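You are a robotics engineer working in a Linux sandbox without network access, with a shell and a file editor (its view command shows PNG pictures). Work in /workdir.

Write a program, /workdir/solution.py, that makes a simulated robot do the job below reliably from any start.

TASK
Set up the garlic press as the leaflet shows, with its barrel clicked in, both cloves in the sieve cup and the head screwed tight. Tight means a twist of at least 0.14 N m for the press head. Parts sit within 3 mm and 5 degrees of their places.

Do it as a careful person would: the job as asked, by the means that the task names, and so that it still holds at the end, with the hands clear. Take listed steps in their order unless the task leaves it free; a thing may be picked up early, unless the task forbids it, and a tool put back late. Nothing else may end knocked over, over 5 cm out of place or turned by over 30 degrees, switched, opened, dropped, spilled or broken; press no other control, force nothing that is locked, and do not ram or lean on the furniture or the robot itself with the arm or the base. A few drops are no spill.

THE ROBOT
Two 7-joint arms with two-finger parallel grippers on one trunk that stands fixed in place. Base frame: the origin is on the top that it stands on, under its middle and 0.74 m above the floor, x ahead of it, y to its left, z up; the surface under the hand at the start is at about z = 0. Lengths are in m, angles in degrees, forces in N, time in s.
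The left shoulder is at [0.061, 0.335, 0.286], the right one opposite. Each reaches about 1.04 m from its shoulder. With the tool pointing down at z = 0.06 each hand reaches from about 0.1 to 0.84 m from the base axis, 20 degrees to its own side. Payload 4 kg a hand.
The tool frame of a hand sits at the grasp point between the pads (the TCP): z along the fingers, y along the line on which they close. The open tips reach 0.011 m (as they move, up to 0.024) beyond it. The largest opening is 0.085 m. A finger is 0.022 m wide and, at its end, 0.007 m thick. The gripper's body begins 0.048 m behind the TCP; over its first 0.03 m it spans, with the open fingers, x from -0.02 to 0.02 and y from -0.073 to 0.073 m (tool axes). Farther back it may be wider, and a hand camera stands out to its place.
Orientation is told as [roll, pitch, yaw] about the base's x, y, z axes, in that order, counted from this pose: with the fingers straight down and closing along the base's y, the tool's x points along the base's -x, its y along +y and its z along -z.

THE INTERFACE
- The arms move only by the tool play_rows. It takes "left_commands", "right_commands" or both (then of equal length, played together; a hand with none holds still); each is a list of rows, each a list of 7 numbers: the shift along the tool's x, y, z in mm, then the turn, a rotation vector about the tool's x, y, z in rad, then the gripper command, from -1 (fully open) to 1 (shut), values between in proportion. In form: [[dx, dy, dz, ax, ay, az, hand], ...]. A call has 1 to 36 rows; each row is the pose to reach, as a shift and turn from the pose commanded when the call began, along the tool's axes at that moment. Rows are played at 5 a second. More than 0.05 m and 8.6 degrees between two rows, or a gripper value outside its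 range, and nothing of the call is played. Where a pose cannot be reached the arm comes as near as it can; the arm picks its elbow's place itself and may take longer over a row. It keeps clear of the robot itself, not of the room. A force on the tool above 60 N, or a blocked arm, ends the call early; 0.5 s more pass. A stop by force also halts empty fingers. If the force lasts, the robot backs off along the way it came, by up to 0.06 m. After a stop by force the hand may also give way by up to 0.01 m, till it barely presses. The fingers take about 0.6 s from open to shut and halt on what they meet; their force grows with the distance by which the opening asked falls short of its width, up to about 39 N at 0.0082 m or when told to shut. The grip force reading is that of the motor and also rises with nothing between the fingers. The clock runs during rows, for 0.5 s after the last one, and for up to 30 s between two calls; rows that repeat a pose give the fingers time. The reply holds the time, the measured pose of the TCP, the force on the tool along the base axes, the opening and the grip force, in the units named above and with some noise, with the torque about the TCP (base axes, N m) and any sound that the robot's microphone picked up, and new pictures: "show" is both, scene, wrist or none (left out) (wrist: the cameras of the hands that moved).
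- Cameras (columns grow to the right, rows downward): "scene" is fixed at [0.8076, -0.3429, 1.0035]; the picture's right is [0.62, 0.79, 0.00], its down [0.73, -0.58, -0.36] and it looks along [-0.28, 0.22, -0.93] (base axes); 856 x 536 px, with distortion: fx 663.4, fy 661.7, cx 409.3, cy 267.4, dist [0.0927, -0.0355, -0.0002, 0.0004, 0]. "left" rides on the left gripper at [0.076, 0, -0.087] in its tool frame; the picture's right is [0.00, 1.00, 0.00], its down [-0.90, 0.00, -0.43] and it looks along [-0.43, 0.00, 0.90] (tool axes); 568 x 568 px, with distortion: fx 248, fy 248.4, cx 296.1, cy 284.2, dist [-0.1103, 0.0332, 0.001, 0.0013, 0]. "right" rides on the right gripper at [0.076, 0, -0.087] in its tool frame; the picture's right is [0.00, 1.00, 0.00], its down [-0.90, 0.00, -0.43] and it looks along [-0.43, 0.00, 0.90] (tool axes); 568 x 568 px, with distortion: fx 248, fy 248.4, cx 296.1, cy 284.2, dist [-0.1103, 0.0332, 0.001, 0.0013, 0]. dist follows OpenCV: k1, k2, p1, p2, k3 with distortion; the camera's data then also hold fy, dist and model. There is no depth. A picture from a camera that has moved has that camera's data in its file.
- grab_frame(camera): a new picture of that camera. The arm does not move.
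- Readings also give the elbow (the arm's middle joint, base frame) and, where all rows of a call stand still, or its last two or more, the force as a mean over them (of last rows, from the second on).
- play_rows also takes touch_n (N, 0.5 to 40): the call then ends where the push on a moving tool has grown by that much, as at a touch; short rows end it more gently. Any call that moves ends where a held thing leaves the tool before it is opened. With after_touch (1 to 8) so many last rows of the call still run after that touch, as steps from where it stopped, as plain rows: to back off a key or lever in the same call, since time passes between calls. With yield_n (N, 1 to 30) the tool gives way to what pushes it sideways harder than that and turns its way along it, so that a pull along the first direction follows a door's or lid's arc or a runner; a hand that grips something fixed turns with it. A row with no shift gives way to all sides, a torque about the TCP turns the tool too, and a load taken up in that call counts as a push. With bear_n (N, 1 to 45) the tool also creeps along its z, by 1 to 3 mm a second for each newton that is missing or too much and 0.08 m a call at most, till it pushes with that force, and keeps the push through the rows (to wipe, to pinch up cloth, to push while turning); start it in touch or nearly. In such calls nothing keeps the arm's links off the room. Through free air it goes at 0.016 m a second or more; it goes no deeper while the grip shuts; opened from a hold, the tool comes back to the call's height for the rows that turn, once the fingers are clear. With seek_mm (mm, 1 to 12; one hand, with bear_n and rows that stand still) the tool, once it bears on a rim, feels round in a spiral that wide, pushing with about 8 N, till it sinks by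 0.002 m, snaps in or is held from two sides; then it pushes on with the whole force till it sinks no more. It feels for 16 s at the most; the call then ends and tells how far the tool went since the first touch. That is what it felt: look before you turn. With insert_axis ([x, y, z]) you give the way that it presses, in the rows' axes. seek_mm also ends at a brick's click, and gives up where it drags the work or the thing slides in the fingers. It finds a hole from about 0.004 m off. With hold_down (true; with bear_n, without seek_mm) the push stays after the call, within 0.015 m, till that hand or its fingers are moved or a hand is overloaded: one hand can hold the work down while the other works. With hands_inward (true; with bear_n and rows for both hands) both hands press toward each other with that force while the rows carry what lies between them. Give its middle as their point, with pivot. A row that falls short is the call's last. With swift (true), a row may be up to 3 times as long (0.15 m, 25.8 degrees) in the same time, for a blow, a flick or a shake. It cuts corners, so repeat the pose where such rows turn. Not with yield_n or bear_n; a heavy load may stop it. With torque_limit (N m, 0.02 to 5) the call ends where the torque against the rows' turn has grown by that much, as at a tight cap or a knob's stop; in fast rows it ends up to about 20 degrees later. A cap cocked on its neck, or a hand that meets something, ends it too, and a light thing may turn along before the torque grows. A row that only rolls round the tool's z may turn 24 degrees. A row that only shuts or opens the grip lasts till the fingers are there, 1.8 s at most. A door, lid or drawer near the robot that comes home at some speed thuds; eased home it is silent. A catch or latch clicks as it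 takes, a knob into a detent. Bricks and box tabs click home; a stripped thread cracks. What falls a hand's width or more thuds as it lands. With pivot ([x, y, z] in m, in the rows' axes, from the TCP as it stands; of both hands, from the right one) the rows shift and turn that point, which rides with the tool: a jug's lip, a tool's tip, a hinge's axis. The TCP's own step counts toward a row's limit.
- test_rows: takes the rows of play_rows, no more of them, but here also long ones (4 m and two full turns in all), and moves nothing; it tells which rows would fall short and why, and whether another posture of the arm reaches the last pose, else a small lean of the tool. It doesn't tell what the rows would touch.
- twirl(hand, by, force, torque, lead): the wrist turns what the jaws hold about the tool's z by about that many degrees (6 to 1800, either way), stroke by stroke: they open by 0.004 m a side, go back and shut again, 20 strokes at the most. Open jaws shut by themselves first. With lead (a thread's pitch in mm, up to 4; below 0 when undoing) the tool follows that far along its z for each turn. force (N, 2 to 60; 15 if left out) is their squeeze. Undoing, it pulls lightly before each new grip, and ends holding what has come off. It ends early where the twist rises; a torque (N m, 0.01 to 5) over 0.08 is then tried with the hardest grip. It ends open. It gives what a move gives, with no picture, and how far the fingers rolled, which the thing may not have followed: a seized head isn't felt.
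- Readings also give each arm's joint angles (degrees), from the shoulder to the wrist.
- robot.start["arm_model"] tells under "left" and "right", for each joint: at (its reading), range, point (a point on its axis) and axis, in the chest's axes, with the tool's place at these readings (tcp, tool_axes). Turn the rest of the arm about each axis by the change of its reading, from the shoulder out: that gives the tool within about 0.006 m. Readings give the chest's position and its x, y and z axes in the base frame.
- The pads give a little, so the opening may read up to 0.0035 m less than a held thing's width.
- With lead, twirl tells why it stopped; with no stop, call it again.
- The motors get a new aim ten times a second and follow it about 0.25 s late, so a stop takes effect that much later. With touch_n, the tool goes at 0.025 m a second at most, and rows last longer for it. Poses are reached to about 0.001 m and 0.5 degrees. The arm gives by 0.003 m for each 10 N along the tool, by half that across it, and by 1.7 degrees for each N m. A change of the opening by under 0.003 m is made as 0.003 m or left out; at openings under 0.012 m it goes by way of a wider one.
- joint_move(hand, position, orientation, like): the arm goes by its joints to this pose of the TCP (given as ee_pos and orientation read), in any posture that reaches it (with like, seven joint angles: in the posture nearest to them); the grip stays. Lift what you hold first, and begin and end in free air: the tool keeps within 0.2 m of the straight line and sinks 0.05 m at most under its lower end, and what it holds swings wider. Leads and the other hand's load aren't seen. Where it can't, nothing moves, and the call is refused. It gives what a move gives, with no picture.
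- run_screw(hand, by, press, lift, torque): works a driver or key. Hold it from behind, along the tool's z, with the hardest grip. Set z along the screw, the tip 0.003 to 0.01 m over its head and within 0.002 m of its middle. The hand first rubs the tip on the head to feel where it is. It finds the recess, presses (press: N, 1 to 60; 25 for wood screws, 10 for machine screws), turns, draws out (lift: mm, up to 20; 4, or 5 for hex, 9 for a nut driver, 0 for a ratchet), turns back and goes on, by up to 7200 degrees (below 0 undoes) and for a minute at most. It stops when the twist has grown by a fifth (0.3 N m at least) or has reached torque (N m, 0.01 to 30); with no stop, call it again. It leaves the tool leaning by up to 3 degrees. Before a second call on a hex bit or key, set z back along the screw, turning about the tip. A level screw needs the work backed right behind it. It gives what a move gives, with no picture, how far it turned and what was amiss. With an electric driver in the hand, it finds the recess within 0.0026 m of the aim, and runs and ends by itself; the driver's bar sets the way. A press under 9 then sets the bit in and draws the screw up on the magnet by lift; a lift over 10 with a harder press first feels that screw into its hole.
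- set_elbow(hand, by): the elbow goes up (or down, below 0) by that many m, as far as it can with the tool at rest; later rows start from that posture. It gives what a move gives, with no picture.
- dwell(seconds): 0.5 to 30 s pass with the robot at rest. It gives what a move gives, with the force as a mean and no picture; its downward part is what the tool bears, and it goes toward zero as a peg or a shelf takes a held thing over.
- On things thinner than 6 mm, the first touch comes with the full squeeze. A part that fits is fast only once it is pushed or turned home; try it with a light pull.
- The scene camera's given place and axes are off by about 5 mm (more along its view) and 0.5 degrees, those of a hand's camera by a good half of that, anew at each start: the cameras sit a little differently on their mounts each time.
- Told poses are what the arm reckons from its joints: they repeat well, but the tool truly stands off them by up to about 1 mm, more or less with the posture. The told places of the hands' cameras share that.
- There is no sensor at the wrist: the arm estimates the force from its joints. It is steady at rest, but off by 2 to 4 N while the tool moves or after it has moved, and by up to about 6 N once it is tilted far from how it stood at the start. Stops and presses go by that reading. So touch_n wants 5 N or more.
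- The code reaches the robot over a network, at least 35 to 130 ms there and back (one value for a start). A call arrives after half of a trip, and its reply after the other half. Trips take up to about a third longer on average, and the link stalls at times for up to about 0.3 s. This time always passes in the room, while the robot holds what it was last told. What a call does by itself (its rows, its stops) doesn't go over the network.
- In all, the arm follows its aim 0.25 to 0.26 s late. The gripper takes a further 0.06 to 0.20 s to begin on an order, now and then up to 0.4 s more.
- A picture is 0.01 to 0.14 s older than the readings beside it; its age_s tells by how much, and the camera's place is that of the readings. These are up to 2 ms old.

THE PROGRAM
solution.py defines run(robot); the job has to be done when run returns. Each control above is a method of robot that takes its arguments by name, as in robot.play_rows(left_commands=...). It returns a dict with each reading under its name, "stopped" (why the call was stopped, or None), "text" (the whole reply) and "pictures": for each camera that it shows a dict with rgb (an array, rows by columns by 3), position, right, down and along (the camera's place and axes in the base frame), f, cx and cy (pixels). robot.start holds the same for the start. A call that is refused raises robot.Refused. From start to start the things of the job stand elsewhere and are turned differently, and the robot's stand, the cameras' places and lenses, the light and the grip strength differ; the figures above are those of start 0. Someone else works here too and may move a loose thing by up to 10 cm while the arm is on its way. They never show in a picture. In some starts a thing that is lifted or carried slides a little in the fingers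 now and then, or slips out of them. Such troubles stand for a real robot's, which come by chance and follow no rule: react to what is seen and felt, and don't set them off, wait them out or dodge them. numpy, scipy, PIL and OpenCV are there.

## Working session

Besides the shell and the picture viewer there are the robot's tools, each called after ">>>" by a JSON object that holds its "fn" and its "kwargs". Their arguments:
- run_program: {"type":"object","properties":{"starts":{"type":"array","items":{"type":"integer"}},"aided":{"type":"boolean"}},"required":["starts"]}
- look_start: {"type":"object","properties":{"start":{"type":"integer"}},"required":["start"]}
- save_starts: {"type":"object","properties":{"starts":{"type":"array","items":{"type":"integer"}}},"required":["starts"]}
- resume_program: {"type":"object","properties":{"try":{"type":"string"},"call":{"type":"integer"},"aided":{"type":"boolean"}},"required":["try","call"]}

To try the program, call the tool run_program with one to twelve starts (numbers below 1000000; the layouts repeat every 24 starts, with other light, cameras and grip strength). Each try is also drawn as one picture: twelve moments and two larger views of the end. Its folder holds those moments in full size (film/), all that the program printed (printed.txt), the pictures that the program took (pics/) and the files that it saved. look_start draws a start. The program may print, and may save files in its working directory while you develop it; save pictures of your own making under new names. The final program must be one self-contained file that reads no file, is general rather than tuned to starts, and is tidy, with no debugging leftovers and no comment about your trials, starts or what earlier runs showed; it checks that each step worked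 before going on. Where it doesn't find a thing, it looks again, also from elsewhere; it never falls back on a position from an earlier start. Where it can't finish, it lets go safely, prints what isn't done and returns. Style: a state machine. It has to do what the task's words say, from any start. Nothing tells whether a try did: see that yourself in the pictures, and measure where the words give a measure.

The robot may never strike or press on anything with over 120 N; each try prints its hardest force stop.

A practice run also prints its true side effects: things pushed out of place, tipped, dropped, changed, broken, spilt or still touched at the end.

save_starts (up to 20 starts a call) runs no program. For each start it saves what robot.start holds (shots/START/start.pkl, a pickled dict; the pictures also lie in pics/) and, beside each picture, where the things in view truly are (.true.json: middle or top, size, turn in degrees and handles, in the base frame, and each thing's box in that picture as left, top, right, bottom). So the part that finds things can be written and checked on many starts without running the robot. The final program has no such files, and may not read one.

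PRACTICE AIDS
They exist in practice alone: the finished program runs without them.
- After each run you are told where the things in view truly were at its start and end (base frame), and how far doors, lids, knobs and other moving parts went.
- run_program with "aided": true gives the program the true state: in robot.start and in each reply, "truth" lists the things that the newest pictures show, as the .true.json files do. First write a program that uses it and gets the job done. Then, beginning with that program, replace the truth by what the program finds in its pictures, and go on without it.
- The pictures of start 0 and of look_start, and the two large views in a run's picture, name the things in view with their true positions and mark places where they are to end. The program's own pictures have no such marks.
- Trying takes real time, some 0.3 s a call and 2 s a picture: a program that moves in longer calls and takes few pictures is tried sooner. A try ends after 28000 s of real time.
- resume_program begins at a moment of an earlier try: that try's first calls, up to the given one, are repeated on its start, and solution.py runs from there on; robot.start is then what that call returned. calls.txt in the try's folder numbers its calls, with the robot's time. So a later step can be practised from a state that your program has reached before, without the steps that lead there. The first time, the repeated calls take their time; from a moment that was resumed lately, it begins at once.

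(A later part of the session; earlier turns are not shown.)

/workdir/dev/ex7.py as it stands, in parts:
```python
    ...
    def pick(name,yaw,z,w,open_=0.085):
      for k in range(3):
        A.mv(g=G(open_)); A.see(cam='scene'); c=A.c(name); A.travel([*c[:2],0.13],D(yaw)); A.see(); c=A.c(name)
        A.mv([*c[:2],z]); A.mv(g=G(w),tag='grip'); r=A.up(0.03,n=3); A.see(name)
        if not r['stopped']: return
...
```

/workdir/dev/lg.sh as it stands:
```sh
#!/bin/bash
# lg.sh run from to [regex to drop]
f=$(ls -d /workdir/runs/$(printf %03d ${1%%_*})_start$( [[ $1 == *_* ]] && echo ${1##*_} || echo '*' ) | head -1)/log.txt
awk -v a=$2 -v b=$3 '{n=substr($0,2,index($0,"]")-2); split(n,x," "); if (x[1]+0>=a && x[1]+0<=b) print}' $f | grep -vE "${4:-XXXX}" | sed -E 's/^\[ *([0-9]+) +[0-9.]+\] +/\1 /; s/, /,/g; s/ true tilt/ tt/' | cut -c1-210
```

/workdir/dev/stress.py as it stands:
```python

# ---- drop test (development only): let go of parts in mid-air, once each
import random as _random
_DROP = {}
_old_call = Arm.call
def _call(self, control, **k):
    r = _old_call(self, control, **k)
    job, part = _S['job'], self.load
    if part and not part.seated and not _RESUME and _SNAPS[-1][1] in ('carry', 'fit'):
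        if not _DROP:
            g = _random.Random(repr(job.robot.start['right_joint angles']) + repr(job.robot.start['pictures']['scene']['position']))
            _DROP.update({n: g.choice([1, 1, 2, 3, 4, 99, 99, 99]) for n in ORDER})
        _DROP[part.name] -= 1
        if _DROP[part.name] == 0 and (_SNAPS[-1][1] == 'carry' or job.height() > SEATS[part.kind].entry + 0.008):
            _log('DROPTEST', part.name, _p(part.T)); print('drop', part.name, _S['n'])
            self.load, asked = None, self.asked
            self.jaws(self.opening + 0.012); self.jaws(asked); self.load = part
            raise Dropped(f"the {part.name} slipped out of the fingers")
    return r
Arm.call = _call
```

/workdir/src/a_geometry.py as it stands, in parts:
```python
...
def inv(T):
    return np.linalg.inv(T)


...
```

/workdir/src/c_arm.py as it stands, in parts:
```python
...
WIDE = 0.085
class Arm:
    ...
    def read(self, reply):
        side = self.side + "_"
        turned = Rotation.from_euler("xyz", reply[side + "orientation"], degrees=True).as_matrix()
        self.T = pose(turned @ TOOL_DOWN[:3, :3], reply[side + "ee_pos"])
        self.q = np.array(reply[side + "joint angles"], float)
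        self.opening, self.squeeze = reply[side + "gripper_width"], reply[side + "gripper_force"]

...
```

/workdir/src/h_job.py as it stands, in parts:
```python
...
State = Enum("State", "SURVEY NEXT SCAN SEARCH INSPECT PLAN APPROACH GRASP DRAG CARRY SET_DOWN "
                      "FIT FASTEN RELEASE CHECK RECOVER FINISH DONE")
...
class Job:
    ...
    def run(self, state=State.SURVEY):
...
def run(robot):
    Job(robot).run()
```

>>> {"fn": "run_program", "kwargs": {"starts": [157,158,159,160]}}

```text
start 157: the program ran to its end; ended at 662 s after 323 calls; force stops 0; side effects: none; picture: runs/078_start157/film.png
truly, at the start (base frame, m): press stand middle [0.531, -0.232, 0.044], turned 9.0 degrees; steel catch cup middle [0.473, -0.106, 0.016], turned -79.0 degrees; press yoke middle [0.749, -0.098, 0.005], turned 33.0 degrees; steel sieve cup middle [0.705, -0.233, 0.022], turned 144.0 degrees; plump garlic clove middle [0.258, -0.142, 0.011], turned 27.0 degrees; plump garlic clove middle [0.289, -0.121, 0.011], turned 43.0 degrees; brass barrel middle [0.731, -0.318, 0.029], turned 161.0 degrees; press head middle [0.915, -0.098, 0.027], turned 65.0 degrees; leaflet middle [0.6, 0.194, 0.133], turned -10.0 degrees; white saucer middle [0.275, -0.131, 0.008], turned 35.0 degrees
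truly, at the end (base frame, m): press stand middle [0.531, -0.232, 0.044], turned 9.0 degrees; steel catch cup middle [0.531, -0.232, 0.031], turned -116.0 degrees; press yoke middle [0.532, -0.232, 0.075], turned 8.0 degrees; steel sieve cup middle [0.532, -0.232, 0.083], turned 147.0 degrees; brass barrel middle [0.532, -0.232, 0.087], turned -173.0 degrees; press head middle [0.532, -0.232, 0.14], turned -173.0 degrees
Setback: the head isn't where it was seen.
Setback: the left arm stopped short: stopped in row 4 (left hand): the arm was blocked; the commanded pose is now the measured one.
Setback: the fingers met something before they reached the head.
Setback: the barrel has popped out of its catch.
The garlic press is set up.
calls 323 robot 662s cpu 174s wall 774s

start 158: the program ran to its end; ended at 653 s after 317 calls; force stops 0; side effects: none; picture: runs/078_start158/film.png
truly, at the start (base frame, m): press stand middle [0.7, -0.09, 0.044], turned -76.0 degrees; steel catch cup middle [0.411, -0.194, 0.016], turned 95.0 degrees; press yoke middle [0.456, -0.083, 0.005], turned 167.0 degrees; steel sieve cup middle [0.825, -0.195, 0.022], turned 35.0 degrees; plump garlic clove middle [0.251, -0.101, 0.011], turned -6.0 degrees; plump garlic clove middle [0.289, -0.1, 0.011], turned 10.0 degrees; brass barrel middle [0.496, -0.257, 0.029], turned -1.0 degrees; press head middle [0.784, -0.278, 0.027], turned -145.0 degrees; leaflet middle [0.663, 0.204, 0.133], turned 12.0 degrees; white saucer middle [0.272, -0.101, 0.008], turned 2.0 degrees
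truly, at the end (base frame, m): press stand middle [0.7, -0.09, 0.044], turned -76.0 degrees; steel catch cup middle [0.7, -0.09, 0.031], turned 46.0 degrees; press yoke middle [0.7, -0.09, 0.075], turned 104.0 degrees; plump garlic clove middle [0.701, -0.096, 0.07], turned -98.0 degrees; plump garlic clove middle [0.697, -0.08, 0.078], turned -3.0 degrees; brass barrel middle [0.7, -0.09, 0.087], turned -18.0 degrees; press head middle [0.7, -0.09, 0.14], turned 98.0 degrees
Setback: the catch cup slipped out of the fingers.
Setback: the barrel slipped out of the fingers.
Setback: the head slipped out of the fingers.
Setback: the barrel has popped out of its catch.
The garlic press is set up.
calls 317 robot 653s cpu 195s wall 780s

start 159: the program ran to its end; ended at 447 s after 236 calls; force stops 0; side effects: none; picture: runs/078_start159/film.png
truly, at the start (base frame, m): press stand middle [0.431, -0.162, 0.044], turned -96.0 degrees; steel catch cup middle [0.557, -0.065, 0.016], turned -16.0 degrees; press yoke middle [0.696, -0.074, 0.005], turned -162.0 degrees; steel sieve cup middle [0.633, -0.18, 0.022], turned -102.0 degrees; plump garlic clove middle [0.262, -0.108, 0.011], turned -1.0 degrees; plump garlic clove middle [0.3, -0.104, 0.011], turned 15.0 degrees; brass barrel middle [0.77, -0.311, 0.029], turned 179.0 degrees; press head middle [0.719, -0.214, 0.027], turned 65.0 degrees; leaflet middle [0.588, 0.213, 0.133], turned -5.0 degrees; white saucer middle [0.282, -0.106, 0.008], turned 6.0 degrees
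truly, at the end (base frame, m): press stand middle [0.431, -0.162, 0.044], turned -96.0 degrees; steel catch cup middle [0.43, -0.162, 0.031], turned 6.0 degrees; press yoke middle [0.431, -0.162, 0.075], turned -96.0 degrees; steel sieve cup middle [0.431, -0.162, 0.083], turned -100.0 degrees; plump garlic clove middle [0.44, -0.166, 0.07], turned 104.0 degrees; brass barrel middle [0.431, -0.162, 0.087], turned -158.0 degrees; press head middle [0.431, -0.162, 0.14], turned -95.0 degrees
The garlic press is set up.
calls 236 robot 447s cpu 122s wall 563s

start 160: the program ran to its end; ended at 666 s after 323 calls; force stops 0; side effects: none; picture: runs/078_start160/film.png
truly, at the start (base frame, m): press stand middle [0.509, -0.082, 0.044], turned 166.0 degrees; steel catch cup middle [0.374, 0.109, 0.016], turned -28.0 degrees; press yoke middle [0.718, -0.179, 0.005], turned -59.0 degrees; steel sieve cup middle [0.903, -0.106, 0.022], turned 81.0 degrees; plump garlic clove middle [0.244, -0.172, 0.011], turned 27.0 degrees; plump garlic clove middle [0.276, -0.15, 0.011], turned 43.0 degrees; brass barrel middle [0.584, -0.228, 0.029], turned 6.0 degrees; press head middle [0.87, -0.245, 0.027], turned 142.0 degrees; leaflet middle [0.668, 0.187, 0.133], turned -15.0 degrees; white saucer middle [0.262, -0.16, 0.008], turned 35.0 degrees
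truly, at the end (base frame, m): press stand middle [0.509, -0.082, 0.044], turned 166.0 degrees; steel catch cup middle [0.509, -0.082, 0.031], turned -26.0 degrees; press yoke middle [0.509, -0.082, 0.075], turned -14.0 degrees; brass barrel middle [0.509, -0.082, 0.087], turned 44.0 degrees; press head middle [0.509, -0.082, 0.14], turned -15.0 degrees
Setback: the head slipped out of the fingers.
Setback: the head slipped out of the fingers.
The garlic press is set up.
calls 323 robot 666s cpu 170s wall 769s
```

```bash
cd /workdir; grep -n "TROUBLE" runs/078_start157/log.txt runs/078_start158/log.txt | cut -c1-200; dev/lg.sh 78_157 176 262 'STATE (APPROACH|GRASP|CARRY|PLAN|NEXT)|follow stand|pic ' | cut -c1-175 | head -n 110
```

```text
runs/078_start157/log.txt:345:[172  318.9] TROUBLE inspect Trouble("the head isn't where it was seen")
runs/078_start157/log.txt:410:[202  416.4] TROUBLE grasp Trouble('the left arm stopped short: stopped in row 4 (left hand): the arm was blocked; the commanded pose is now the measured one')
runs/078_start157/log.txt:449:[222  456.5] TROUBLE grasp Trouble('the fingers met something before they reached the head')
runs/078_start157/log.txt:560:[290  605.7] TROUBLE fasten Trouble('the barrel has popped out of its catch')
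runs/078_start158/log.txt:65:[ 28   91.9] TROUBLE carry Dropped('the catch cup slipped out of the fingers')
runs/078_start158/log.txt:192:[ 91  215.8] TROUBLE grasp Dropped('the barrel slipped out of the fingers')
runs/078_start158/log.txt:429:[217  443.9] TROUBLE carry Dropped('the head slipped out of the fingers')
runs/078_start158/log.txt:523:[268  552.8] TROUBLE fasten Trouble('the barrel has popped out of its catch')
176 joint r 0  [865.7,-184.4,110.0] [-0.3,34.9,-120.3] F [-0.7,1.0,0.1] Mz -0.06 w 0.0848 0.1 q7 65.1 
177 search head m0.76 s1.00 M4.2 (942.3,-121.6,21.6) lean89.8 yaw134.3
177 plan left w25 a45 tilt47 c5.3+2.4 STAGE (540.0,-60.0,0.0) lean0.0 yaw60.0
178 joint r 0  [659.5,-241.1,454.2] [12.3,18.1,-106.8] F [0.1,-0.4,3.0] Mz 0.02 w 0.0848 0.0 q7 64.5 
179 joint r 0  [297.0,-328.8,603.2] [18.5,8.3,-113.5] F [-1.3,0.6,2.2] Mz -0.1 w 0.0848 0.0 q7 65.0 
180 joint l 0  [528.4,121.1,466.2] [-15.3,5.5,54.2] F [0.4,-0.3,-0.9] Mz 0.17 w 0.0853 0.1 q7 105.8 
181 joint l 0  [553.5,-150.8,189.8] [0.0,19.9,75.1] F [0.0,-1.3,0.9] Mz 0.12 w 0.0853 0.0 q7 72.8 
182 follow head None m0.78 s0.38 M1.6 (951.3,-120.5,21.6) lean89.8 yaw135.7 d1.0 
183 joint l 0  [496.9,-222.3,165.0] [-0.1,5.1,164.7] F [1.6,-0.9,0.9] Mz 0.11 w 0.0853 0.1 q7 -37.2 
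185 joint l 0  [533.7,-224.1,169.4] [0.1,-9.8,-105.1] F [0.0,-0.8,0.7] Mz 0.08 w 0.0853 0.0 q7 -120.6 
187 joint l 0  [524.4,-230.0,169.8] [-0.2,-10.1,-14.7] F [-2.0,-0.6,-0.9] Mz 0.12 w 0.0853 0.1 q7 140.6 
188 follow head None m0.83 s0.40 M2.0 (947.0,-121.1,21.6) lean89.8 yaw134.5 d1.0 
188 calibrated [ 1.39  0.55 -0.93  0.33  0.21 -0.05] m0.74 s1.00 M33.7
188 STATE INSPECT head
189 joint l 0  [849.0,-25.8,108.9] [0.0,34.7,135.0] F [-0.9,-1.7,-0.1] Mz 0.4 w 0.0853 0.0 q7 35.3 
190 search head m0.78 s1.00 M4.5 (942.6,-125.9,21.6) lean89.8 yaw134.3
190 plan left w25 a45 tilt47 c4.4+2.4 STAGE (540.0,-60.0,0.0) lean0.0 yaw60.0
191 joint l 0  [854.2,-65.8,93.7] [22.4,-42.4,-61.3] F [0.0,-2.8,-0.9] Mz 0.6 w 0.0853 0.0 q7 -129.3 
192 play_ l 3  [854.3,-65.7,94.0] [22.5,-42.5,-61.3] F [-0.2,-2.6,-0.8] Mz 0.59 w 0.0407 0.1 q7 -129.3 
193 play_ l 2  [854.3,-65.8,94.1] [22.5,-42.5,-61.4] F [-0.1,-2.7,-0.9] Mz 0.57 w 0.0407 0.0 q7 -129.3 
194 follow head True m0.59 s1.00 M2.8 (950.1,-131.5,21.6) lean89.8 yaw134.3 d3.0 
195 play_ l 4  [893.0,-90.1,59.5] [23.0,-42.5,-61.8] F [0.3,-2.2,0.0] Mz 0.3 w 0.0407 0.0 q7 -136.6 
196 follow head True m0.44 s0.94 M1.5 (948.3,-130.8,21.6) lean89.8 yaw134.5 d2.5 
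197 play_ l 2  [891.5,-88.9,61.1] [23.1,-42.5,-61.8] F [0.5,-2.8,-0.1] Mz 0.36 w 0.0407 0.0 q7 -136.1 
198 follow head True m0.44 s0.96 M1.5 (948.1,-131.0,21.6) lean89.8 yaw134.3 d2.6 
199 play_ l 2  [899.3,-93.4,50.8] [22.4,-42.3,-61.0] F [0.0,-2.5,-0.5] Mz 0.51 w 0.0407 0.0 q7 -139.6 
200 play_ l 3 {'touch_n': 9} [916.5,-104.5,33.5] [22.7,-42.7,-61.7] F [-2.3,-2.0,-0.7] Mz 0.62 w 0.0412 0.0 q7 -148.7 
201 play_ l 3  [917.6,-103.8,33.9] [22.9,-42.8,-61.7] F [-1.2,-0.9,2.0] Mz 0.6 w 0.026 49.4 q7 -148.7 
202 play_ l 4  [910.5,-100.4,40.4] [21.4,-41.2,-60.8] F [-2.4,-4.3,-2.2] Mz 0.67 w 0.026 50.0 q7 -147.8 stopped in row 4 (left hand): the arm was blocked; the comma
202 TROUBLE grasp Trouble('the left arm stopped short: stopped in row 4 (left hand): the arm was blocked; the commanded pose is now the measured one')
202 STATE RECOVER head
203 play_ l 3  [905.4,-96.8,45.8] [20.3,-39.9,-60.1] F [-1.1,-3.3,-2.3] Mz 0.35 w 0.026 49.7 q7 -147.5 
204 joint l 0  [737.6,-128.9,94.9] [21.1,-4.2,-83.0] F [-0.1,-2.8,-2.7] Mz 0.26 w 0.0256 50.0 q7 -135.5 
205 joint l 0  [659.9,-115.7,94.4] [17.0,13.0,-93.7] F [1.7,-2.6,-2.0] Mz 0.28 w 0.0256 49.7 q7 -128.2 
206 joint l 0  [533.5,-70.3,76.4] [0.1,44.6,-119.8] F [1.9,-1.1,-4.1] Mz 0.25 w 0.0256 49.5 q7 -119.8 
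206 STATE SET_DOWN head
207 in_hand False m0.31 s0.60 M0.3 m0.13 s0.58 M-0.5 vs nominal [ 1.1  0.   0.3 -0.   0.4 -0. ] (539.7,-59.6,35.6) lean0.1 yaw75.1 
208 play_ l 3 {'touch_n': 10} [533.3,-71.0,51.9] [0.2,44.6,-119.8] F [2.2,-0.5,-4.4] Mz 0.51 w 0.0256 49.9 q7 -120.9 
209 play_ l 5 {'touch_n': 6} [534.3,-71.6,42.4] [0.0,44.9,-120.1] F [0.7,0.0,-2.2] Mz 0.32 w 0.0256 49.8 q7 -121.1 stopped in row 5 (left hand): the force on the tool changed 
209 STATE RELEASE head
210 play_ l 3  [534.2,-71.6,42.2] [0.0,44.9,-120.2] F [1.1,0.0,-2.0] Mz 0.32 w 0.0416 0.0 q7 -121.1 
211 play_ l 4  [512.4,-108.2,85.2] [0.0,44.9,-120.2] F [2.1,-0.8,-1.2] Mz 0.37 w 0.0416 0.0 q7 -118.4 
211 STATE INSPECT head
212 joint l 0  [489.8,-144.7,121.9] [0.1,35.1,-120.2] F [1.9,-1.7,-0.9] Mz 0.34 w 0.0416 0.0 q7 -117.0 
213 search head m0.88 s1.00 M5.1 (538.1,-64.7,-5.8) lean0.1 yaw78.5
213 plan left w25 a45 tilt45 c3.2+1.1 STAGE (540.0,-60.0,0.0) lean0.0 yaw60.0
214 joint l 0  [388.5,-253.1,251.2] [16.6,11.6,-178.8] F [0.7,0.4,0.1] Mz 0.1 w 0.0416 0.1 q7 -47.0 
215 joint l 0  [464.8,-49.7,99.5] [0.5,44.9,168.6] F [0.3,-3.8,-0.4] Mz 0.49 w 0.0416 0.1 q7 14.3 
216 play_ l 3  [464.7,-49.7,98.9] [0.4,44.9,168.6] F [0.4,-3.5,-0.4] Mz 0.49 w 0.0416 0.0 q7 14.2 
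217 play_ l 2  [464.8,-48.9,99.7] [-0.1,45.0,168.6] F [1.0,-3.1,-0.9] Mz 0.4 w 0.0416 0.0 q7 15.3 
218 follow head True m0.77 s1.00 M4.2 (539.9,-66.3,-5.8) lean0.1 yaw78.5 d1.0 
219 play_ l 4  [500.5,-58.8,63.3] [-0.1,45.0,168.6] F [0.5,-2.0,-0.8] Mz 0.46 w 0.0416 0.0 q7 9.9 
220 follow head True m0.65 s0.97 M2.8 (539.6,-67.1,-5.8) lean0.1 yaw78.6 d0.8 
221 play_ l 2  [509.5,-60.7,55.2] [0.4,44.8,168.6] F [0.3,-1.2,-1.5] Mz 0.26 w 0.0416 0.1 q7 8.7 
222 play_ l 3 {'touch_n': 9} [527.2,-64.1,40.1] [0.2,44.7,169.0] F [0.4,-1.5,-0.6] Mz 0.35 w 0.0416 0.3 q7 8.2 stopped in row 3 (left hand): the force on the tool changed 
222 TROUBLE grasp Trouble('the fingers met something before they reached the head')
222 STATE RECOVER head
223 play_ l 3  [506.4,-60.8,61.7] [0.3,44.7,169.0] F [-0.1,-2.5,-0.5] Mz 0.37 w 0.0416 0.1 q7 9.9 
224 play_ l 3  [485.7,-56.4,82.8] [0.3,44.7,169.0] F [1.5,-1.9,-0.6] Mz 0.25 w 0.0416 0.0 q7 12.3 
225 play_ l 3  [465.7,-52.5,104.1] [0.3,44.7,169.0] F [1.0,-2.7,-1.6] Mz 0.29 w 0.0416 0.1 q7 16.4 
226 play_ l 3  [465.5,-52.5,103.7] [0.3,44.7,169.0] F [1.1,-2.2,-1.8] Mz 0.35 w 0.0853 0.1 q7 16.3 
226 STATE INSPECT head
227 joint l 0  [505.2,-3.2,139.4] [0.0,20.2,119.9] F [-0.3,-2.2,1.4] Mz 0.31 w 0.0853 0.0 q7 44.2 
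228 search head m0.85 s1.00 M4.8 (538.5,-67.7,-5.8) lean0.1 yaw78.2
228 plan left w25 a60 tilt60 c3.8+1.1 STAGE (540.0,-60.0,0.0) lean0.0 yaw60.0
229 joint l 0  [457.1,-25.8,77.4] [0.0,59.9,153.0] F [-0.9,-2.1,-0.8] Mz 0.38 w 0.0853 0.2 q7 -3.2 
230 play_ l 3  [457.0,-26.0,77.4] [0.0,59.9,153.0] F [-1.0,-2.0,-0.9] Mz 0.37 w 0.0416 0.0 q7 -3.2 
231 play_ l 2  [456.5,-26.4,77.3] [0.0,59.9,153.5] F [-0.8,-1.5,-0.4] Mz 0.35 w 0.0416 0.0 q7 -3.2 
232 follow head True m0.81 s1.00 M4.9 (543.0,-68.2,-5.8) lean0.1 yaw78.3 d1.1 
233 play_ l 4  [499.9,-45.8,52.4] [0.0,59.9,153.5] F [-1.0,-2.4,-1.2] Mz 0.5 w 0.0416 0.1 q7 -1.6 
234 follow head True m0.56 s0.91 M2.4 (541.8,-67.5,-5.8) lean0.1 yaw78.4 d0.8 
235 play_ l 2  [507.7,-50.7,46.5] [0.9,59.9,154.0] F [-0.3,-4.6,0.3] Mz 0.68 w 0.0416 0.1 q7 -1.8 
236 play_ l 3 {'touch_n': 9} [529.1,-61.5,37.1] [0.0,60.5,153.2] F [-2.0,-2.7,5.9] Mz 0.78 w 0.042 0.6 q7 -0.8 
237 play_ l 3  [530.4,-62.4,39.3] [0.1,60.7,153.3] F [-3.5,-2.7,8.4] Mz 0.8 w 0.0256 49.6 q7 -0.8 
238 play_ l 4  [528.8,-61.0,66.7] [0.0,60.0,153.1] F [-1.0,-3.0,-4.7] Mz 0.61 w 0.0256 49.5 q7 0.8 
239 joint l 0  [530.1,-49.9,72.5] [0.0,60.0,135.0] F [-0.4,-3.7,-1.8] Mz 0.45 w 0.0256 49.7 q7 -0.2 
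239 STATE SET_DOWN head
240 in_hand True m0.61 s0.50 M1.4 m0.33 s0.48 M0.3 vs nominal [-5.1  0.   2.1  0.  -1.5 -0. ] (538.8,-58.6,28.6) lean1.5 yaw60.0 
241 play_ l 2 {'touch_n': 10} [529.9,-50.8,55.4] [0.0,61.5,135.0] F [-2.3,-3.3,-2.4] Mz 0.79 w 0.0256 50.0 q7 0.6 
242 play_ l 5 {'touch_n': 6} [530.6,-49.7,42.2] [0.0,61.5,135.0] F [-1.3,-3.2,-2.8] Mz 0.79 w 0.0256 50.2 q7 0.9 
242 STATE RELEASE head
243 play_ l 3  [530.6,-49.7,42.2] [0.0,61.5,135.0] F [-1.3,-3.2,-0.8] Mz 0.64 w 0.0416 0.0 q7 0.9 
244 play_ l 4  [493.8,-13.2,71.4] [0.0,61.5,135.0] F [-1.0,-3.0,0.1] Mz 0.48 w 0.0416 0.1 q7 2.3 
244 STATE INSPECT head
245 joint l 0  [494.0,-13.6,239.9] [-0.1,61.7,135.1] F [-1.6,-4.2,-0.5] Mz 0.66 w 0.0416 0.1 q7 -5.8 
246 joint l 0  [490.1,-6.2,144.4] [-0.2,20.0,135.0] F [-0.5,-1.5,-0.2] Mz 0.28 w 0.0416 0.0 q7 12.5 
247 search head m0.85 s1.00 M4.8 (540.6,-59.8,0.0) lean0.0 yaw57.8
247 plan right w54 a0 tilt0 c1.1+0.8 SEAT (531.9,-231.9,109.0) lean0.0 yaw8.8
248 joint l 0  [297.9,329.1,603.7] [-4.6,19.5,166.9] F [-0.2,-1.6,-0.7] Mz 0.28 w 0.0416 0.1 q7 11.8 
249 joint r 0  [540.1,-59.8,114.8] [0.1,0.1,-122.1] F [-0.6,0.9,0.6] Mz 0.08 w 0.0848 0.0 q7 27.9 
250 play_ r 3  [540.1,-60.0,114.9] [0.0,0.1,-122.1] F [-0.7,1.1,0.3] Mz 0.06 w 0.07 0.1 q7 27.9 
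251 play_ r 2  [540.5,-59.7,115.3] [0.0,0.1,-122.1] F [-0.6,2.0,0.9] Mz 0.19 w 0.07 0.1 q7 27.9 
252 follow head True m0.68 s1.00 M3.7 (541.9,-58.6,0.0) lean0.0 yaw57.4 d0.9 
253 play_ r 4  [542.1,-58.5,65.0] [0.0,-0.3,-122.6] F [-1.8,1.3,0.0] Mz 0.11 w 0.07 0.1 q7 27.1 
254 follow head True m0.77 s1.00 M4.4 (541.6,-59.7,0.0) lean0.0 yaw57.5 d0.8 
255 play_ r 2  [541.4,-60.4,53.5] [0.1,0.2,-122.6] F [-1.0,1.3,1.3] Mz 0.01 w 0.07 0.0 q7 27.4 
256 play_ r 3 {'touch_n': 9} [542.1,-59.0,25.0] [0.1,-0.3,-122.6] F [-1.3,1.1,1.5] Mz -0.14 w 0.07 0.0 q7 28.1 
257 play_ r 3  [542.1,-58.8,25.0] [0.0,-0.3,-122.6] F [-0.6,1.5,1.2] Mz -0.05 w 0.0536 49.2 q7 28.1 
258 play_ r 4  [541.8,-59.1,60.3] [0.0,-0.3,-122.6] F [-0.1,0.7,-2.0] Mz -0.04 w 0.0536 49.3 q7 28.0 
259 joint r 0  [545.5,-165.0,175.1] [0.0,-0.1,-151.4] F [-1.2,1.1,-1.4] Mz -0.19 w 0.0536 49.7 q7 9.7 
260 joint r 0  [531.9,-232.6,165.8] [-0.2,0.1,-171.1] F [-0.2,3.6,-0.9] Mz 0.03 w 0.0536 50.0 q7 -2.5 
260 STATE FIT head
261 in_hand True m0.88 s0.66 M3.4 m0.86 s0.65 M3.3 vs nominal [-1.1  0.  -0.2 -0.   0.3  0. ] (531.0,-232.7,140.8) lean0.4 yaw8.9 
262 play_ r 3  [534.0,-231.3,155.0] [0.3,-0.4,-169.7] F [0.2,1.3,-1.0] Mz 0.25 w 0.0536 49.7 q7 -1.8 
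```

```bash
cd /workdir && cat > dev/x25.py <<'EOF'

def experiment(job):
    left, right = job.arms
    for a in job.arms: a.read(job.robot.r.start)
    left.load = None; left.asked = WIDE
    job.arm = right; right.load = job.part; right.hold = inv(right.T) @ job.part.T
    job.pick = job.pick._replace(arm=right)
    job.run(State.RELEASE)
EOF
python dev/build.py resume 78_157 209 release dev/x25.py; dev/lg.sh 78_158 243 317 'STATE (APPROACH|GRASP|CARRY|PLAN|NEXT)|follow stand|pic ' | sed -E 's/ F \[[^]]*\]//; s/vs nominal \[[^]]*\]//' | cut -c1-185
```

```text
resume 078_start157 209 release
2439 lines
243 joint r 0  [503.1,-128.0,143.1] [0.2,20.0,105.0] Mz -0.2 w 0.0417 0.0 q7 -120.9 
244 search head m0.74 s1.00 M3.7 (512.9,-188.6,0.0) lean0.0 yaw119.5
244 plan right w54 a0 tilt0 c1.0+1.2 SEAT (700.4,-89.2,109.0) lean0.0 yaw104.2
245 joint r 0  [513.1,-188.7,115.5] [0.0,0.0,119.4] Mz -0.04 w 0.0417 0.1 q7 -77.3 
246 play_ r 3  [513.0,-188.7,115.5] [0.0,0.0,119.4] Mz -0.04 w 0.071 0.1 q7 -77.3 
247 play_ r 2  [513.0,-188.7,115.5] [0.0,0.0,119.4] Mz -0.04 w 0.071 0.0 q7 -77.3 
248 follow head True m0.60 s1.00 M3.0 (512.7,-188.5,0.0) lean0.0 yaw120.0 d0.9 
249 play_ r 4  [511.9,-188.4,64.5] [0.1,0.0,120.4] Mz 0.02 w 0.071 0.1 q7 -76.3 
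250 follow head True m0.65 s1.00 M3.4 (512.3,-188.9,0.0) lean0.0 yaw120.1 d0.8 
251 play_ r 2  [512.0,-189.2,53.8] [0.1,0.0,119.9] Mz 0.03 w 0.071 0.0 q7 -76.5 
252 play_ r 3 {'touch_n': 9} [512.7,-188.6,24.8] [0.1,0.0,119.9] Mz -0.1 w 0.071 0.2 q7 -76.3 
253 play_ r 3  [513.1,-188.4,24.8] [0.0,0.0,119.9] Mz -0.08 w 0.0538 37.1 q7 -76.3 
254 play_ r 4  [512.9,-188.7,59.5] [0.0,0.0,119.9] Mz -0.12 w 0.0538 38.0 q7 -76.2 
255 joint r 0  [653.1,-121.0,174.3] [0.3,0.0,110.6] Mz -0.01 w 0.0534 38.0 q7 -88.0 
256 joint r 0  [700.4,-89.5,166.6] [0.0,-0.1,104.4] Mz -0.06 w 0.0534 37.7 q7 -95.1 
256 STATE FIT head
257 in_hand True m0.49 s0.70 M1.4 m0.16 s0.65 M-0.5  (700.4,-89.5,136.7) lean0.5 yaw104.4 
258 play_ r 2  [700.1,-90.2,159.4] [0.0,-0.1,105.9] Mz -0.01 w 0.0534 38.1 q7 -94.5 
259 in_hand True m0.50 s0.72 M1.5 m0.50 s0.70 M1.4  (700.1,-90.2,129.5) lean0.5 yaw105.9 
260 play_ r 2  [700.5,-89.7,150.3] [0.0,-0.8,105.9] Mz -0.1 w 0.0534 37.7 q7 -94.3 
261 play_ r 5 {'touch_n': 8} [700.0,-89.8,138.8] [0.3,-0.8,106.4] Mz 0.02 w 0.0534 37.9 q7 -93.7 
261 STATE FASTEN head
262 play_ r 3  [700.0,-89.8,138.7] [0.4,-0.8,106.4] Mz 0.04 w 0.085 0.0 q7 -93.7 
263 play_ r 2  [700.2,-90.0,154.6] [0.0,-0.5,106.4] Mz -0.08 w 0.085 0.1 q7 -93.9 
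264 play_ r 24  [699.9,-88.8,154.4] [0.1,-0.4,-73.7] Mz -0.03 w 0.085 0.1 q7 78.7 
265 play_ r 3 {'touch_n': 9} [699.9,-89.4,134.6] [-0.2,-0.1,-73.8] Mz -0.03 w 0.085 0.0 q7 78.5 
266 play_ r 3  [700.3,-89.2,135.0] [-0.2,-0.1,-73.4] Mz -0.02 w 0.0534 37.5 q7 78.9 
267 play_ r 24 {'bear_n': 8,'torque_limit': 0.6} [700.1,-89.3,133.6] [-0.5,-0.4,106.6] Mz -0.06 w 0.0534 37.6 q7 -91.7  heard: pop
268 in_hand True m0.77 s0.67 M2.9 m0.40 s0.66 M0.8  (700.0,-89.6,107.4) lean0.4 yaw-77.4 
268 TROUBLE fasten Trouble('the barrel has popped out of its catch')
268 STATE RECOVER head
268 STATE RELEASE head
269 play_ r 3  [700.2,-89.3,133.7] [-0.4,-0.4,106.5] Mz -0.04 w 0.0706 0.0 q7 -91.8  heard: snap
270 play_ r 4  [699.7,-91.7,189.1] [-0.4,-0.4,106.5] Mz -0.11 w 0.0706 0.1 q7 -92.0 
270 STATE CHECK head
271 play_ r 3  [699.7,-91.5,189.1] [-0.4,-0.4,106.5] Mz -0.11 w 0.085 0.0 q7 -92.0 
272 joint r 0  [706.7,-73.6,255.6] [-0.3,-10.1,75.0] Mz -0.02 w 0.085 0.1 q7 -123.3 
273 measure head ['m0.69 s1.00 M3.5 (0.1,-0.4,0.0) lean0.0 yaw-0.2'] 
274 joint r 0  [700.2,-90.1,223.0] [0.1,0.0,102.5] Mz 0.09 w 0.085 0.2 q7 -97.5 
275 play_ r 3  [700.1,-90.1,223.2] [0.1,-0.1,103.0] Mz 0.02 w 0.0706 0.1 q7 -97.0 
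276 play_ r 2  [700.2,-90.2,223.2] [0.1,0.0,102.5] Mz -0.02 w 0.0706 0.0 q7 -97.5 
278 play_ r 4  [700.7,-89.4,173.3] [-0.2,0.3,102.5] Mz -0.06 w 0.0706 0.0 q7 -97.4 
280 play_ r 2  [700.8,-90.3,161.9] [0.2,-0.1,102.5] Mz -0.02 w 0.0706 0.1 q7 -97.2 
281 play_ r 3 {'touch_n': 9} [700.3,-90.3,131.8] [0.2,-0.1,103.0] Mz -0.13 w 0.0706 0.0 q7 -96.6 
282 play_ r 3  [700.4,-90.8,132.9] [-0.5,-0.2,102.9] Mz 0.0 w 0.0538 37.7 q7 -96.6 
282 STATE FASTEN head
283 play_ r 3  [700.1,-90.6,132.2] [-0.5,-0.2,102.9] Mz -0.14 w 0.085 0.1 q7 -96.6 
284 play_ r 2  [700.5,-90.4,150.6] [-0.1,-0.1,102.9] Mz -0.03 w 0.085 0.1 q7 -96.7 
285 play_ r 24  [699.7,-90.4,150.3] [0.1,0.0,-77.0] Mz -0.07 w 0.085 0.1 q7 75.3 
286 play_ r 2 {'touch_n': 9} [700.8,-90.6,133.2] [0.1,0.0,-77.1] Mz 0.03 w 0.085 0.0 q7 74.9 
287 play_ r 3  [700.5,-90.5,133.3] [0.2,0.0,-77.5] Mz 0.05 w 0.0538 37.6 q7 74.5 
288 play_ r 24 {'bear_n': 8,'torque_limit': 0.6} [700.4,-88.2,132.3] [0.2,-0.2,102.7] Mz 0.02 w 0.0538 37.9 q7 -96.1 
289 in_hand True m0.73 s0.70 M2.8 m0.31 s0.66 M0.3  (700.4,-89.2,106.6) lean0.2 yaw100.9 
290 play_ r 3  [700.3,-88.2,132.2] [0.2,-0.1,102.7] Mz -0.01 w 0.0846 0.1 q7 -96.2 
291 play_ r 2  [700.3,-90.4,144.1] [0.5,0.3,102.7] Mz -0.09 w 0.0846 0.0 q7 -96.2 
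292 play_ r 24  [700.2,-90.8,144.6] [0.7,0.5,-77.4] Mz -0.07 w 0.085 0.0 q7 75.5 
293 play_ r 2 {'touch_n': 9} [701.0,-90.1,131.7] [-0.4,0.0,-79.0] Mz -0.01 w 0.0846 0.1 q7 74.3 
294 play_ r 3  [701.0,-90.2,131.8] [-0.4,0.0,-79.0] Mz 0.0 w 0.0534 37.3 q7 74.3 
295 play_ r 24 {'bear_n': 8,'torque_limit': 0.6} [700.1,-88.4,130.6] [-0.6,-0.3,101.0] Mz -0.09 w 0.0534 37.1 q7 -96.3 
296 in_hand True m0.67 s0.65 M2.2 m0.35 s0.65 M0.5  (700.6,-88.9,105.4) lean0.4 yaw-80.3 
297 play_ r 3  [700.1,-88.4,130.7] [-0.6,-0.3,101.0] Mz -0.1 w 0.085 0.0 q7 -96.4 
298 play_ r 2  [699.1,-90.8,143.3] [-0.5,0.1,101.0] Mz 0.0 w 0.085 0.1 q7 -96.5 
299 play_ r 24  [701.4,-90.0,143.6] [-0.2,0.2,-79.1] Mz -0.12 w 0.085 0.1 q7 75.3 
300 play_ r 2 {'touch_n': 9} [700.5,-91.0,131.2] [-0.2,0.2,-80.0] Mz 0.05 w 0.085 0.0 q7 74.2 
301 play_ r 3  [700.8,-91.1,131.2] [-0.2,0.2,-80.1] Mz 0.07 w 0.0534 37.8 q7 74.2 
302 play_ r 19 {'bear_n': 8,'torque_limit': 0.6} [699.2,-88.1,130.3] [-0.4,0.4,137.8] Mz 0.03 w 0.0534 37.2 q7 -60.9 
303 in_hand True m0.68 s0.68 M2.4 m0.56 s0.65 M1.6  (700.5,-89.0,104.7) lean0.3 yaw137.7 
304 play_ r 7 {'bear_n': 8,'torque_limit': 1.3} [699.6,-87.8,130.2] [-0.3,0.4,123.0] Mz -0.06 w 0.0534 38.4 q7 -75.0 
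305 in_hand True m0.74 s0.70 M2.8 m0.68 s0.68 M2.4  (700.6,-89.3,104.6) lean0.2 yaw123.0 
306 play_ r 7 {'bear_n': 8,'torque_limit': 1.3} [700.1,-87.7,130.1] [0.0,0.1,108.1] Mz 0.11 w 0.0534 37.3 q7 -89.1 
307 in_hand True m0.72 s0.70 M2.7 m0.67 s0.70 M2.4  (700.5,-89.4,104.5) lean0.2 yaw108.4 
308 play_ r 7 {'bear_n': 8,'torque_limit': 1.3} [700.0,-88.0,129.6] [-0.3,0.3,93.4] Mz 0.34 w 0.0534 37.7 q7 -103.1 
309 in_hand True m0.67 s0.69 M2.4 m0.56 s0.70 M1.8  (700.0,-89.9,104.2) lean0.1 yaw96.0 
310 play_ r 7 {'bear_n': 8,'torque_limit': 1.3} [700.4,-88.9,127.7] [0.0,0.0,78.6] Mz 0.55 w 0.0534 36.9 q7 -117.0 
311 in_hand True m0.47 s0.67 M1.2 m0.26 s0.69 M0.1  (700.1,-90.1,102.8) lean0.3 yaw99.5 
311 STATE RELEASE head
312 play_ r 3  [700.4,-88.9,127.6] [0.0,0.0,78.6] Mz 0.04 w 0.0698 0.0 q7 -116.9 
313 play_ r 4  [700.9,-89.3,183.6] [0.1,0.5,77.6] Mz -0.15 w 0.0698 0.0 q7 -119.2 
313 STATE CHECK head
314 play_ r 3  [700.8,-89.0,183.6] [0.1,0.5,77.6] Mz -0.15 w 0.0846 0.0 q7 -119.2 
315 joint r 0  [706.9,-73.9,251.7] [-0.3,-9.9,75.1] Mz -0.05 w 0.0846 0.0 q7 -123.4 
316 measure head ['m0.69 s1.00 M3.5 (0.0,0.2,0.0) lean0.0 yaw-1.4'] 
316 STATE FINISH head
317 joint r 0  [297.2,-328.6,603.5] [-16.9,-11.0,58.4] Mz -0.22 w 0.0846 0.1 q7 -122.8 
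```

>>> {"fn": "resume_program", "kwargs": {"try": "076_start157", "call": 180}}

```text
start 157: the program ran to its end; ended at 458 s after 61 calls; force stops 0; side effects: none; picture: runs/079_start157/film.png
truly, at the start (base frame, m): press stand middle [0.531, -0.232, 0.044], turned 9.0 degrees; steel catch cup middle [0.473, -0.106, 0.016], turned -79.0 degrees; press yoke middle [0.749, -0.098, 0.005], turned 33.0 degrees; steel sieve cup middle [0.705, -0.233, 0.022], turned 144.0 degrees; plump garlic clove middle [0.258, -0.142, 0.011], turned 27.0 degrees; plump garlic clove middle [0.289, -0.121, 0.011], turned 43.0 degrees; brass barrel middle [0.731, -0.318, 0.029], turned 161.0 degrees; press head middle [0.915, -0.098, 0.027], turned 65.0 degrees; leaflet middle [0.6, 0.194, 0.133], turned -10.0 degrees; white saucer middle [0.275, -0.131, 0.008], turned 35.0 degrees
truly, at the end (base frame, m): press stand middle [0.531, -0.232, 0.044], turned 9.0 degrees; steel catch cup middle [0.531, -0.232, 0.031], turned -116.0 degrees; press yoke middle [0.531, -0.232, 0.075], turned 8.0 degrees; steel sieve cup middle [0.531, -0.232, 0.083], turned 148.0 degrees; plump garlic clove middle [0.534, -0.223, 0.077], turned -2.0 degrees; plump garlic clove middle [0.527, -0.238, 0.075], turned -49.0 degrees; brass barrel middle [0.531, -0.232, 0.087], turned -174.0 degrees; press head middle [0.531, -0.232, 0.14], turned 7.0 degrees
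The garlic press is set up.
calls 270 robot 458s cpu 28s wall 235s
```

```bash
cd /workdir; dev/lg.sh 79_157 209 214 'follow|pic' | cut -c1-200; grep -n "def in_hand" -A 32 src/f_eyes.py; grep -n "^def fit" -A 14 src/e_vision.py | head -n 60
```

```text
209 STATE RELEASE head
210 play_ r 3  [549.9,-68.8,41.2] [0.2,68.5,-44.7] F [-1.2,2.8,-0.3] Mz 0.27 w 0.0416 0.0 q7 130.2 
211 play_ r 4  [577.3,-97.0,57.5] [0.2,68.5,-44.8] F [-0.5,5.3,-0.1] Mz 0.45 w 0.0416 0.0 q7 121.8  right hand out of reach,approached as far as the arm can: row 3 (row 3: joint 6 at its end (1 is at 
212 play_ r 4  [577.5,-97.1,117.5] [0.5,68.3,-44.5] F [-2.1,2.7,-1.0] Mz 0.2 w 0.0416 0.0 q7 119.3 
212 STATE NEXT head
212 STATE INSPECT head
213 joint r 0  [575.9,-127.7,142.2] [0.2,20.1,-60.0] F [-0.9,1.3,-0.9] Mz 0.02 w 0.0416 0.1 q7 116.4 
214 search head m0.85 s1.00 M4.6 (540.2,-57.7,0.0) lean0.0 yaw-10.0
214 STATE PLAN head
214 plan right w54 a0 tilt0 c1.0+1.8 SEAT (530.6,-232.5,109.0) lean0.0 yaw8.8
214 STATE APPROACH head
135:    def in_hand(self, view, arm, twisted=False):
136-        """Whether the held thing is seen between the pads. Notes if it has slid down and tipped
137-        there or, while it is being `twisted`, has stayed behind them."""
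138-        thing = arm.load
139-        if thing.kind == "clove":
140-            return True
141-        if twisted:
142-            starts, spread = arm.T @ turn(2, np.arange(0, -50, -8)) @ arm.hold, self.TWISTED
143-        else:
144-            starts, spread = [raised(thing.T, -drop) for drop in (0, 0.004, 0.009)], self.IN_HAND
145-            starts += [*(arm.T @ turn(1, [-10, 10]) @ arm.hold)]
146-        parts, screens = [(thing.shape, FLAT)], self.in_front(thing)
147-        found = max((fit([view], parts, T, spread, arm.T, screens, 6)[0] for T in starts), key=lambda f: f.merit)
148-        unmoved = fit([view], parts, thing.T, np.zeros(6), arm.T, screens, 0)[0]
149-        seen = max(found.match, unmoved.match) > 0.38
150-        if seen and (twisted or unmoved.merit < 0.7 * found.merit):
151-            arm.hold, thing.T = inv(arm.T) @ found.T, found.T
152-        return seen
153-
154-    def calibrate(self, arm, views):
155-        """Work out how the camera sits on its mount, from views of the stand."""
156-        stand = self.room.things["stand"]
157-        found, correction = fit(views, self.room.parts(stand), stand.T, reach=14, play=self.MOUNT_PLAY)
158-        if found.match < 0.5:
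159-            raise Trouble("the views of the stand don't agree")
160-        arm.mount, arm.calibrated = arm.mount @ correction, True
161-        self.room.put(stand, found.T, 0.001)
162-        for view in views:
163-            view.T, view.error = view.T @ correction, 0.004
164-            self.update(view)
165-
166-    def measure_leaflet(self, view):
167-        """Note exactly where the leaflet stands. Returns whether the view showed it well enough."""
160:def fit(views, parts, T, spread=ON_TABLE, about=None, screens=(), reach=8, play=CAMERA_PLAY):
161-    """Move the pose T till the parts' edges lie on those in the views. `spread` says how far
162-    it may go along and about the axes of the frame `about`; `play` says the same of the
163-    camera on its mount. Returns the fit and the camera's correction."""
164-    about = shift(*apply(T, parts[0][0].middle[None])[0]) if about is None else about
165-    limits = np.r_[spread, play]
166-    unknown = np.flatnonzero(limits)
167-    x = np.zeros(12)
168-
169-    def placed(x):
170-        return about @ twist(x[:6]) @ inv(about) @ T
171-
172-    slack = max(0.8, 0.0005 * views[0].scale(about[:3, 3])) * (1.4 if parts[0][0].tint == "steel" else 1.0)
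173-    reaches = np.maximum(reach * np.array([1, 1, 0.7, 0.45, 0, 0, 0]), slack * np.array([3, 3, 3, 3, 3, 2.5, 2]))
174-    for round_, reach in enumerate(reaches):
```

```bash
cd /workdir && cat dev/lib.py | sed -n 1,80p
```

```text
# offline access to the sources
import glob,json,pickle,sys,time
for _f in sorted(glob.glob('/workdir/src/*.py')):
    exec(compile(open(_f).read(),_f,'exec'),globals())
np.set_printoptions(precision=4,suppress=True,linewidth=200)
def start(n): return pickle.load(open(f'/workdir/shots/{n}/start.pkl','rb'))
def loadpic(path):
    d=json.load(open(path[:-4]+'.json')); d['rgb']=cv2.imread(path)[:,:,::-1].copy(); return d
NAMES={'press stand':'stand','steel catch cup':'catch cup','press yoke':'yoke','steel sieve cup':'sieve cup','brass barrel':'barrel','press head':'head','leaflet':'leaflet','white saucer':'saucer','plump garlic clove':'clove'}
def truth(n):
    out={}
    for cam in ('left','right','scene'):
        k=0
        for t in json.load(open(f'/workdir/shots/{n}/pics/000_{cam}.true.json'))['things']:
            name=NAMES.get(t['name'])
            if name=='leaflet' and abs(t['centre'][2]-0.133)>0.01: continue
            if name=='clove':
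                if any(np.allclose(t['centre'],o['centre']) for o in out.values()): continue
                name='second clove' if 'first clove' in out else 'first clove'
            if name: out[name]=t
    return out
def true_pose(name,t):
    c=np.array(t['centre']); R=turn(2,t['yaw'])
    if name=='head': R=R@turn(1,90)
    if 'clove' in name: R=R@turn(2,90)
    sh=SHAPES['clove' if 'clove' in name else name]
    return shift(*c)@R@shift(*-sh.middle)
class FakeRobot:
    class Refused(Exception): pass
    def __init__(s,st): s.start=st
def montage(ims,cols,out):
    h=max(i.shape[0] for i in ims); w=max(i.shape[1] for i in ims); rows=(len(ims)+cols-1)//cols
    M=np.zeros((rows*h,cols*w,3),np.uint8)
    for k,i in enumerate(ims): M[k//cols*h:k//cols*h+i.shape[0],k%cols*w:k%cols*w+i.shape[1]]=i
    cv2.imwrite(out,M[:,:,::-1])
def classmap(v):
    col={'green':(0,255,0),'brass':(255,128,0),'pale':(0,128,255),'garlic':(255,255,0)}
    im=sum(v.tints[k][...,None]*np.array(c) for k,c in col.items())+v.table[...,None]*70
    fr=cv2.resize(v.free.astype(np.uint8),tuple(v.size),interpolation=0)
    im=np.clip(im,0,255)*(0.35+0.65*fr[...,None])
    return im.astype(np.uint8)
def wrist_view(path,opening=85,extra=()):
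    p=loadpic(path); side='left' if 'left' in path else 'right'
    st=start(0); a=Arm(FakeRobot(st),side,None)
    T=camera_pose(p); tool=T@inv(a.mount)
    v=View(p,T,[(hand_shape(opening),tool,0.002)]+list(extra)); v.tool=tool
    return v
def overlay(im,v,shape,T,col=(255,0,0),k=1):
    P,D,_,_=outline(v,[(shape,FLAT)],T)
    for u in v.project(apply(T,P)): cv2.circle(im,tuple(np.round((u*k+(k-1)/2)*16).astype(int)),8 if k==1 else 14,col,-1,cv2.LINE_AA,4)
def robot_screens(st,cam):
    rb=FakeRobot(st); arms=[Arm(rb,s,None) for s in('left','right')]
    screens=[(MAST,np.eye(4),0.01)]
    for a in arms:
        b=a.chain.balls(*a.chain.forward(a.q[None])[:2])[0]; b=np.vstack([b[0]*[1,1,0.2],b]); B=np.r_[0.055,BALLS]
        if a.side==cam: screens+=[(Balls(b[:LINKS],B[:LINKS]),np.eye(4),0.005),(hand_shape(85),a.T,0.002)]
        else: screens.append((Balls(b,B),np.eye(4),0.005))
    return screens
def true_room(n,doubt=0.001):
    st=start(n); rb=FakeRobot(st); arms=[Arm(rb,s,None) for s in('left','right')]; room=Room(arms)
    tr={}
    for m in (n%24,n%24+24):
        if m<40: tr.update(truth(m))
    for k,t in tr.items():
        T=true_pose(k,t)
        if 'clove' in k: T[2,3]=0.0112
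        else: T[2,3]-=apply(T,room.things[k].shape.points)[:,2].min()
        room.put(room.things[k],T,0.01 if k=='leaflet' else doubt)
    return room
def set_q(arm,q): arm.q=np.array(q,float); arm.T=arm.chain.forward(arm.q[None])[0][0]

def rundir(r): return r if '/' in str(r) else glob.glob(f'/workdir/runs/{int(str(r).split("_")[0]):03d}_start{str(r).split("_")[1] if "_" in str(r) else "*"}')[0]
def looks(r): return pickle.load(open(rundir(r)+'/looks.pkl','rb'))
def picfile(r,n):
    d=rundir(r); return [f for f in sorted(glob.glob(d+'/pics/*.png'),key=lambda f:int(f.split('/')[-1].split('_')[0])) if '/000_' not in f][looks(r)[n]['order']-len(looks(r))]
def moment(r,n):
    """room, eyes, arm, view as at picture n of a run"""
    d=rundir(r); L=looks(r)[n]; st=pickle.load(open(d+'/calls.pkl','rb'))[0][2]
    rb=FakeRobot(st); arms=[Arm(rb,s,None) for s in('left','right')]; room=Room(arms)
    for k,t in L['things'].items(): room.things[k].__dict__.update(t)
```

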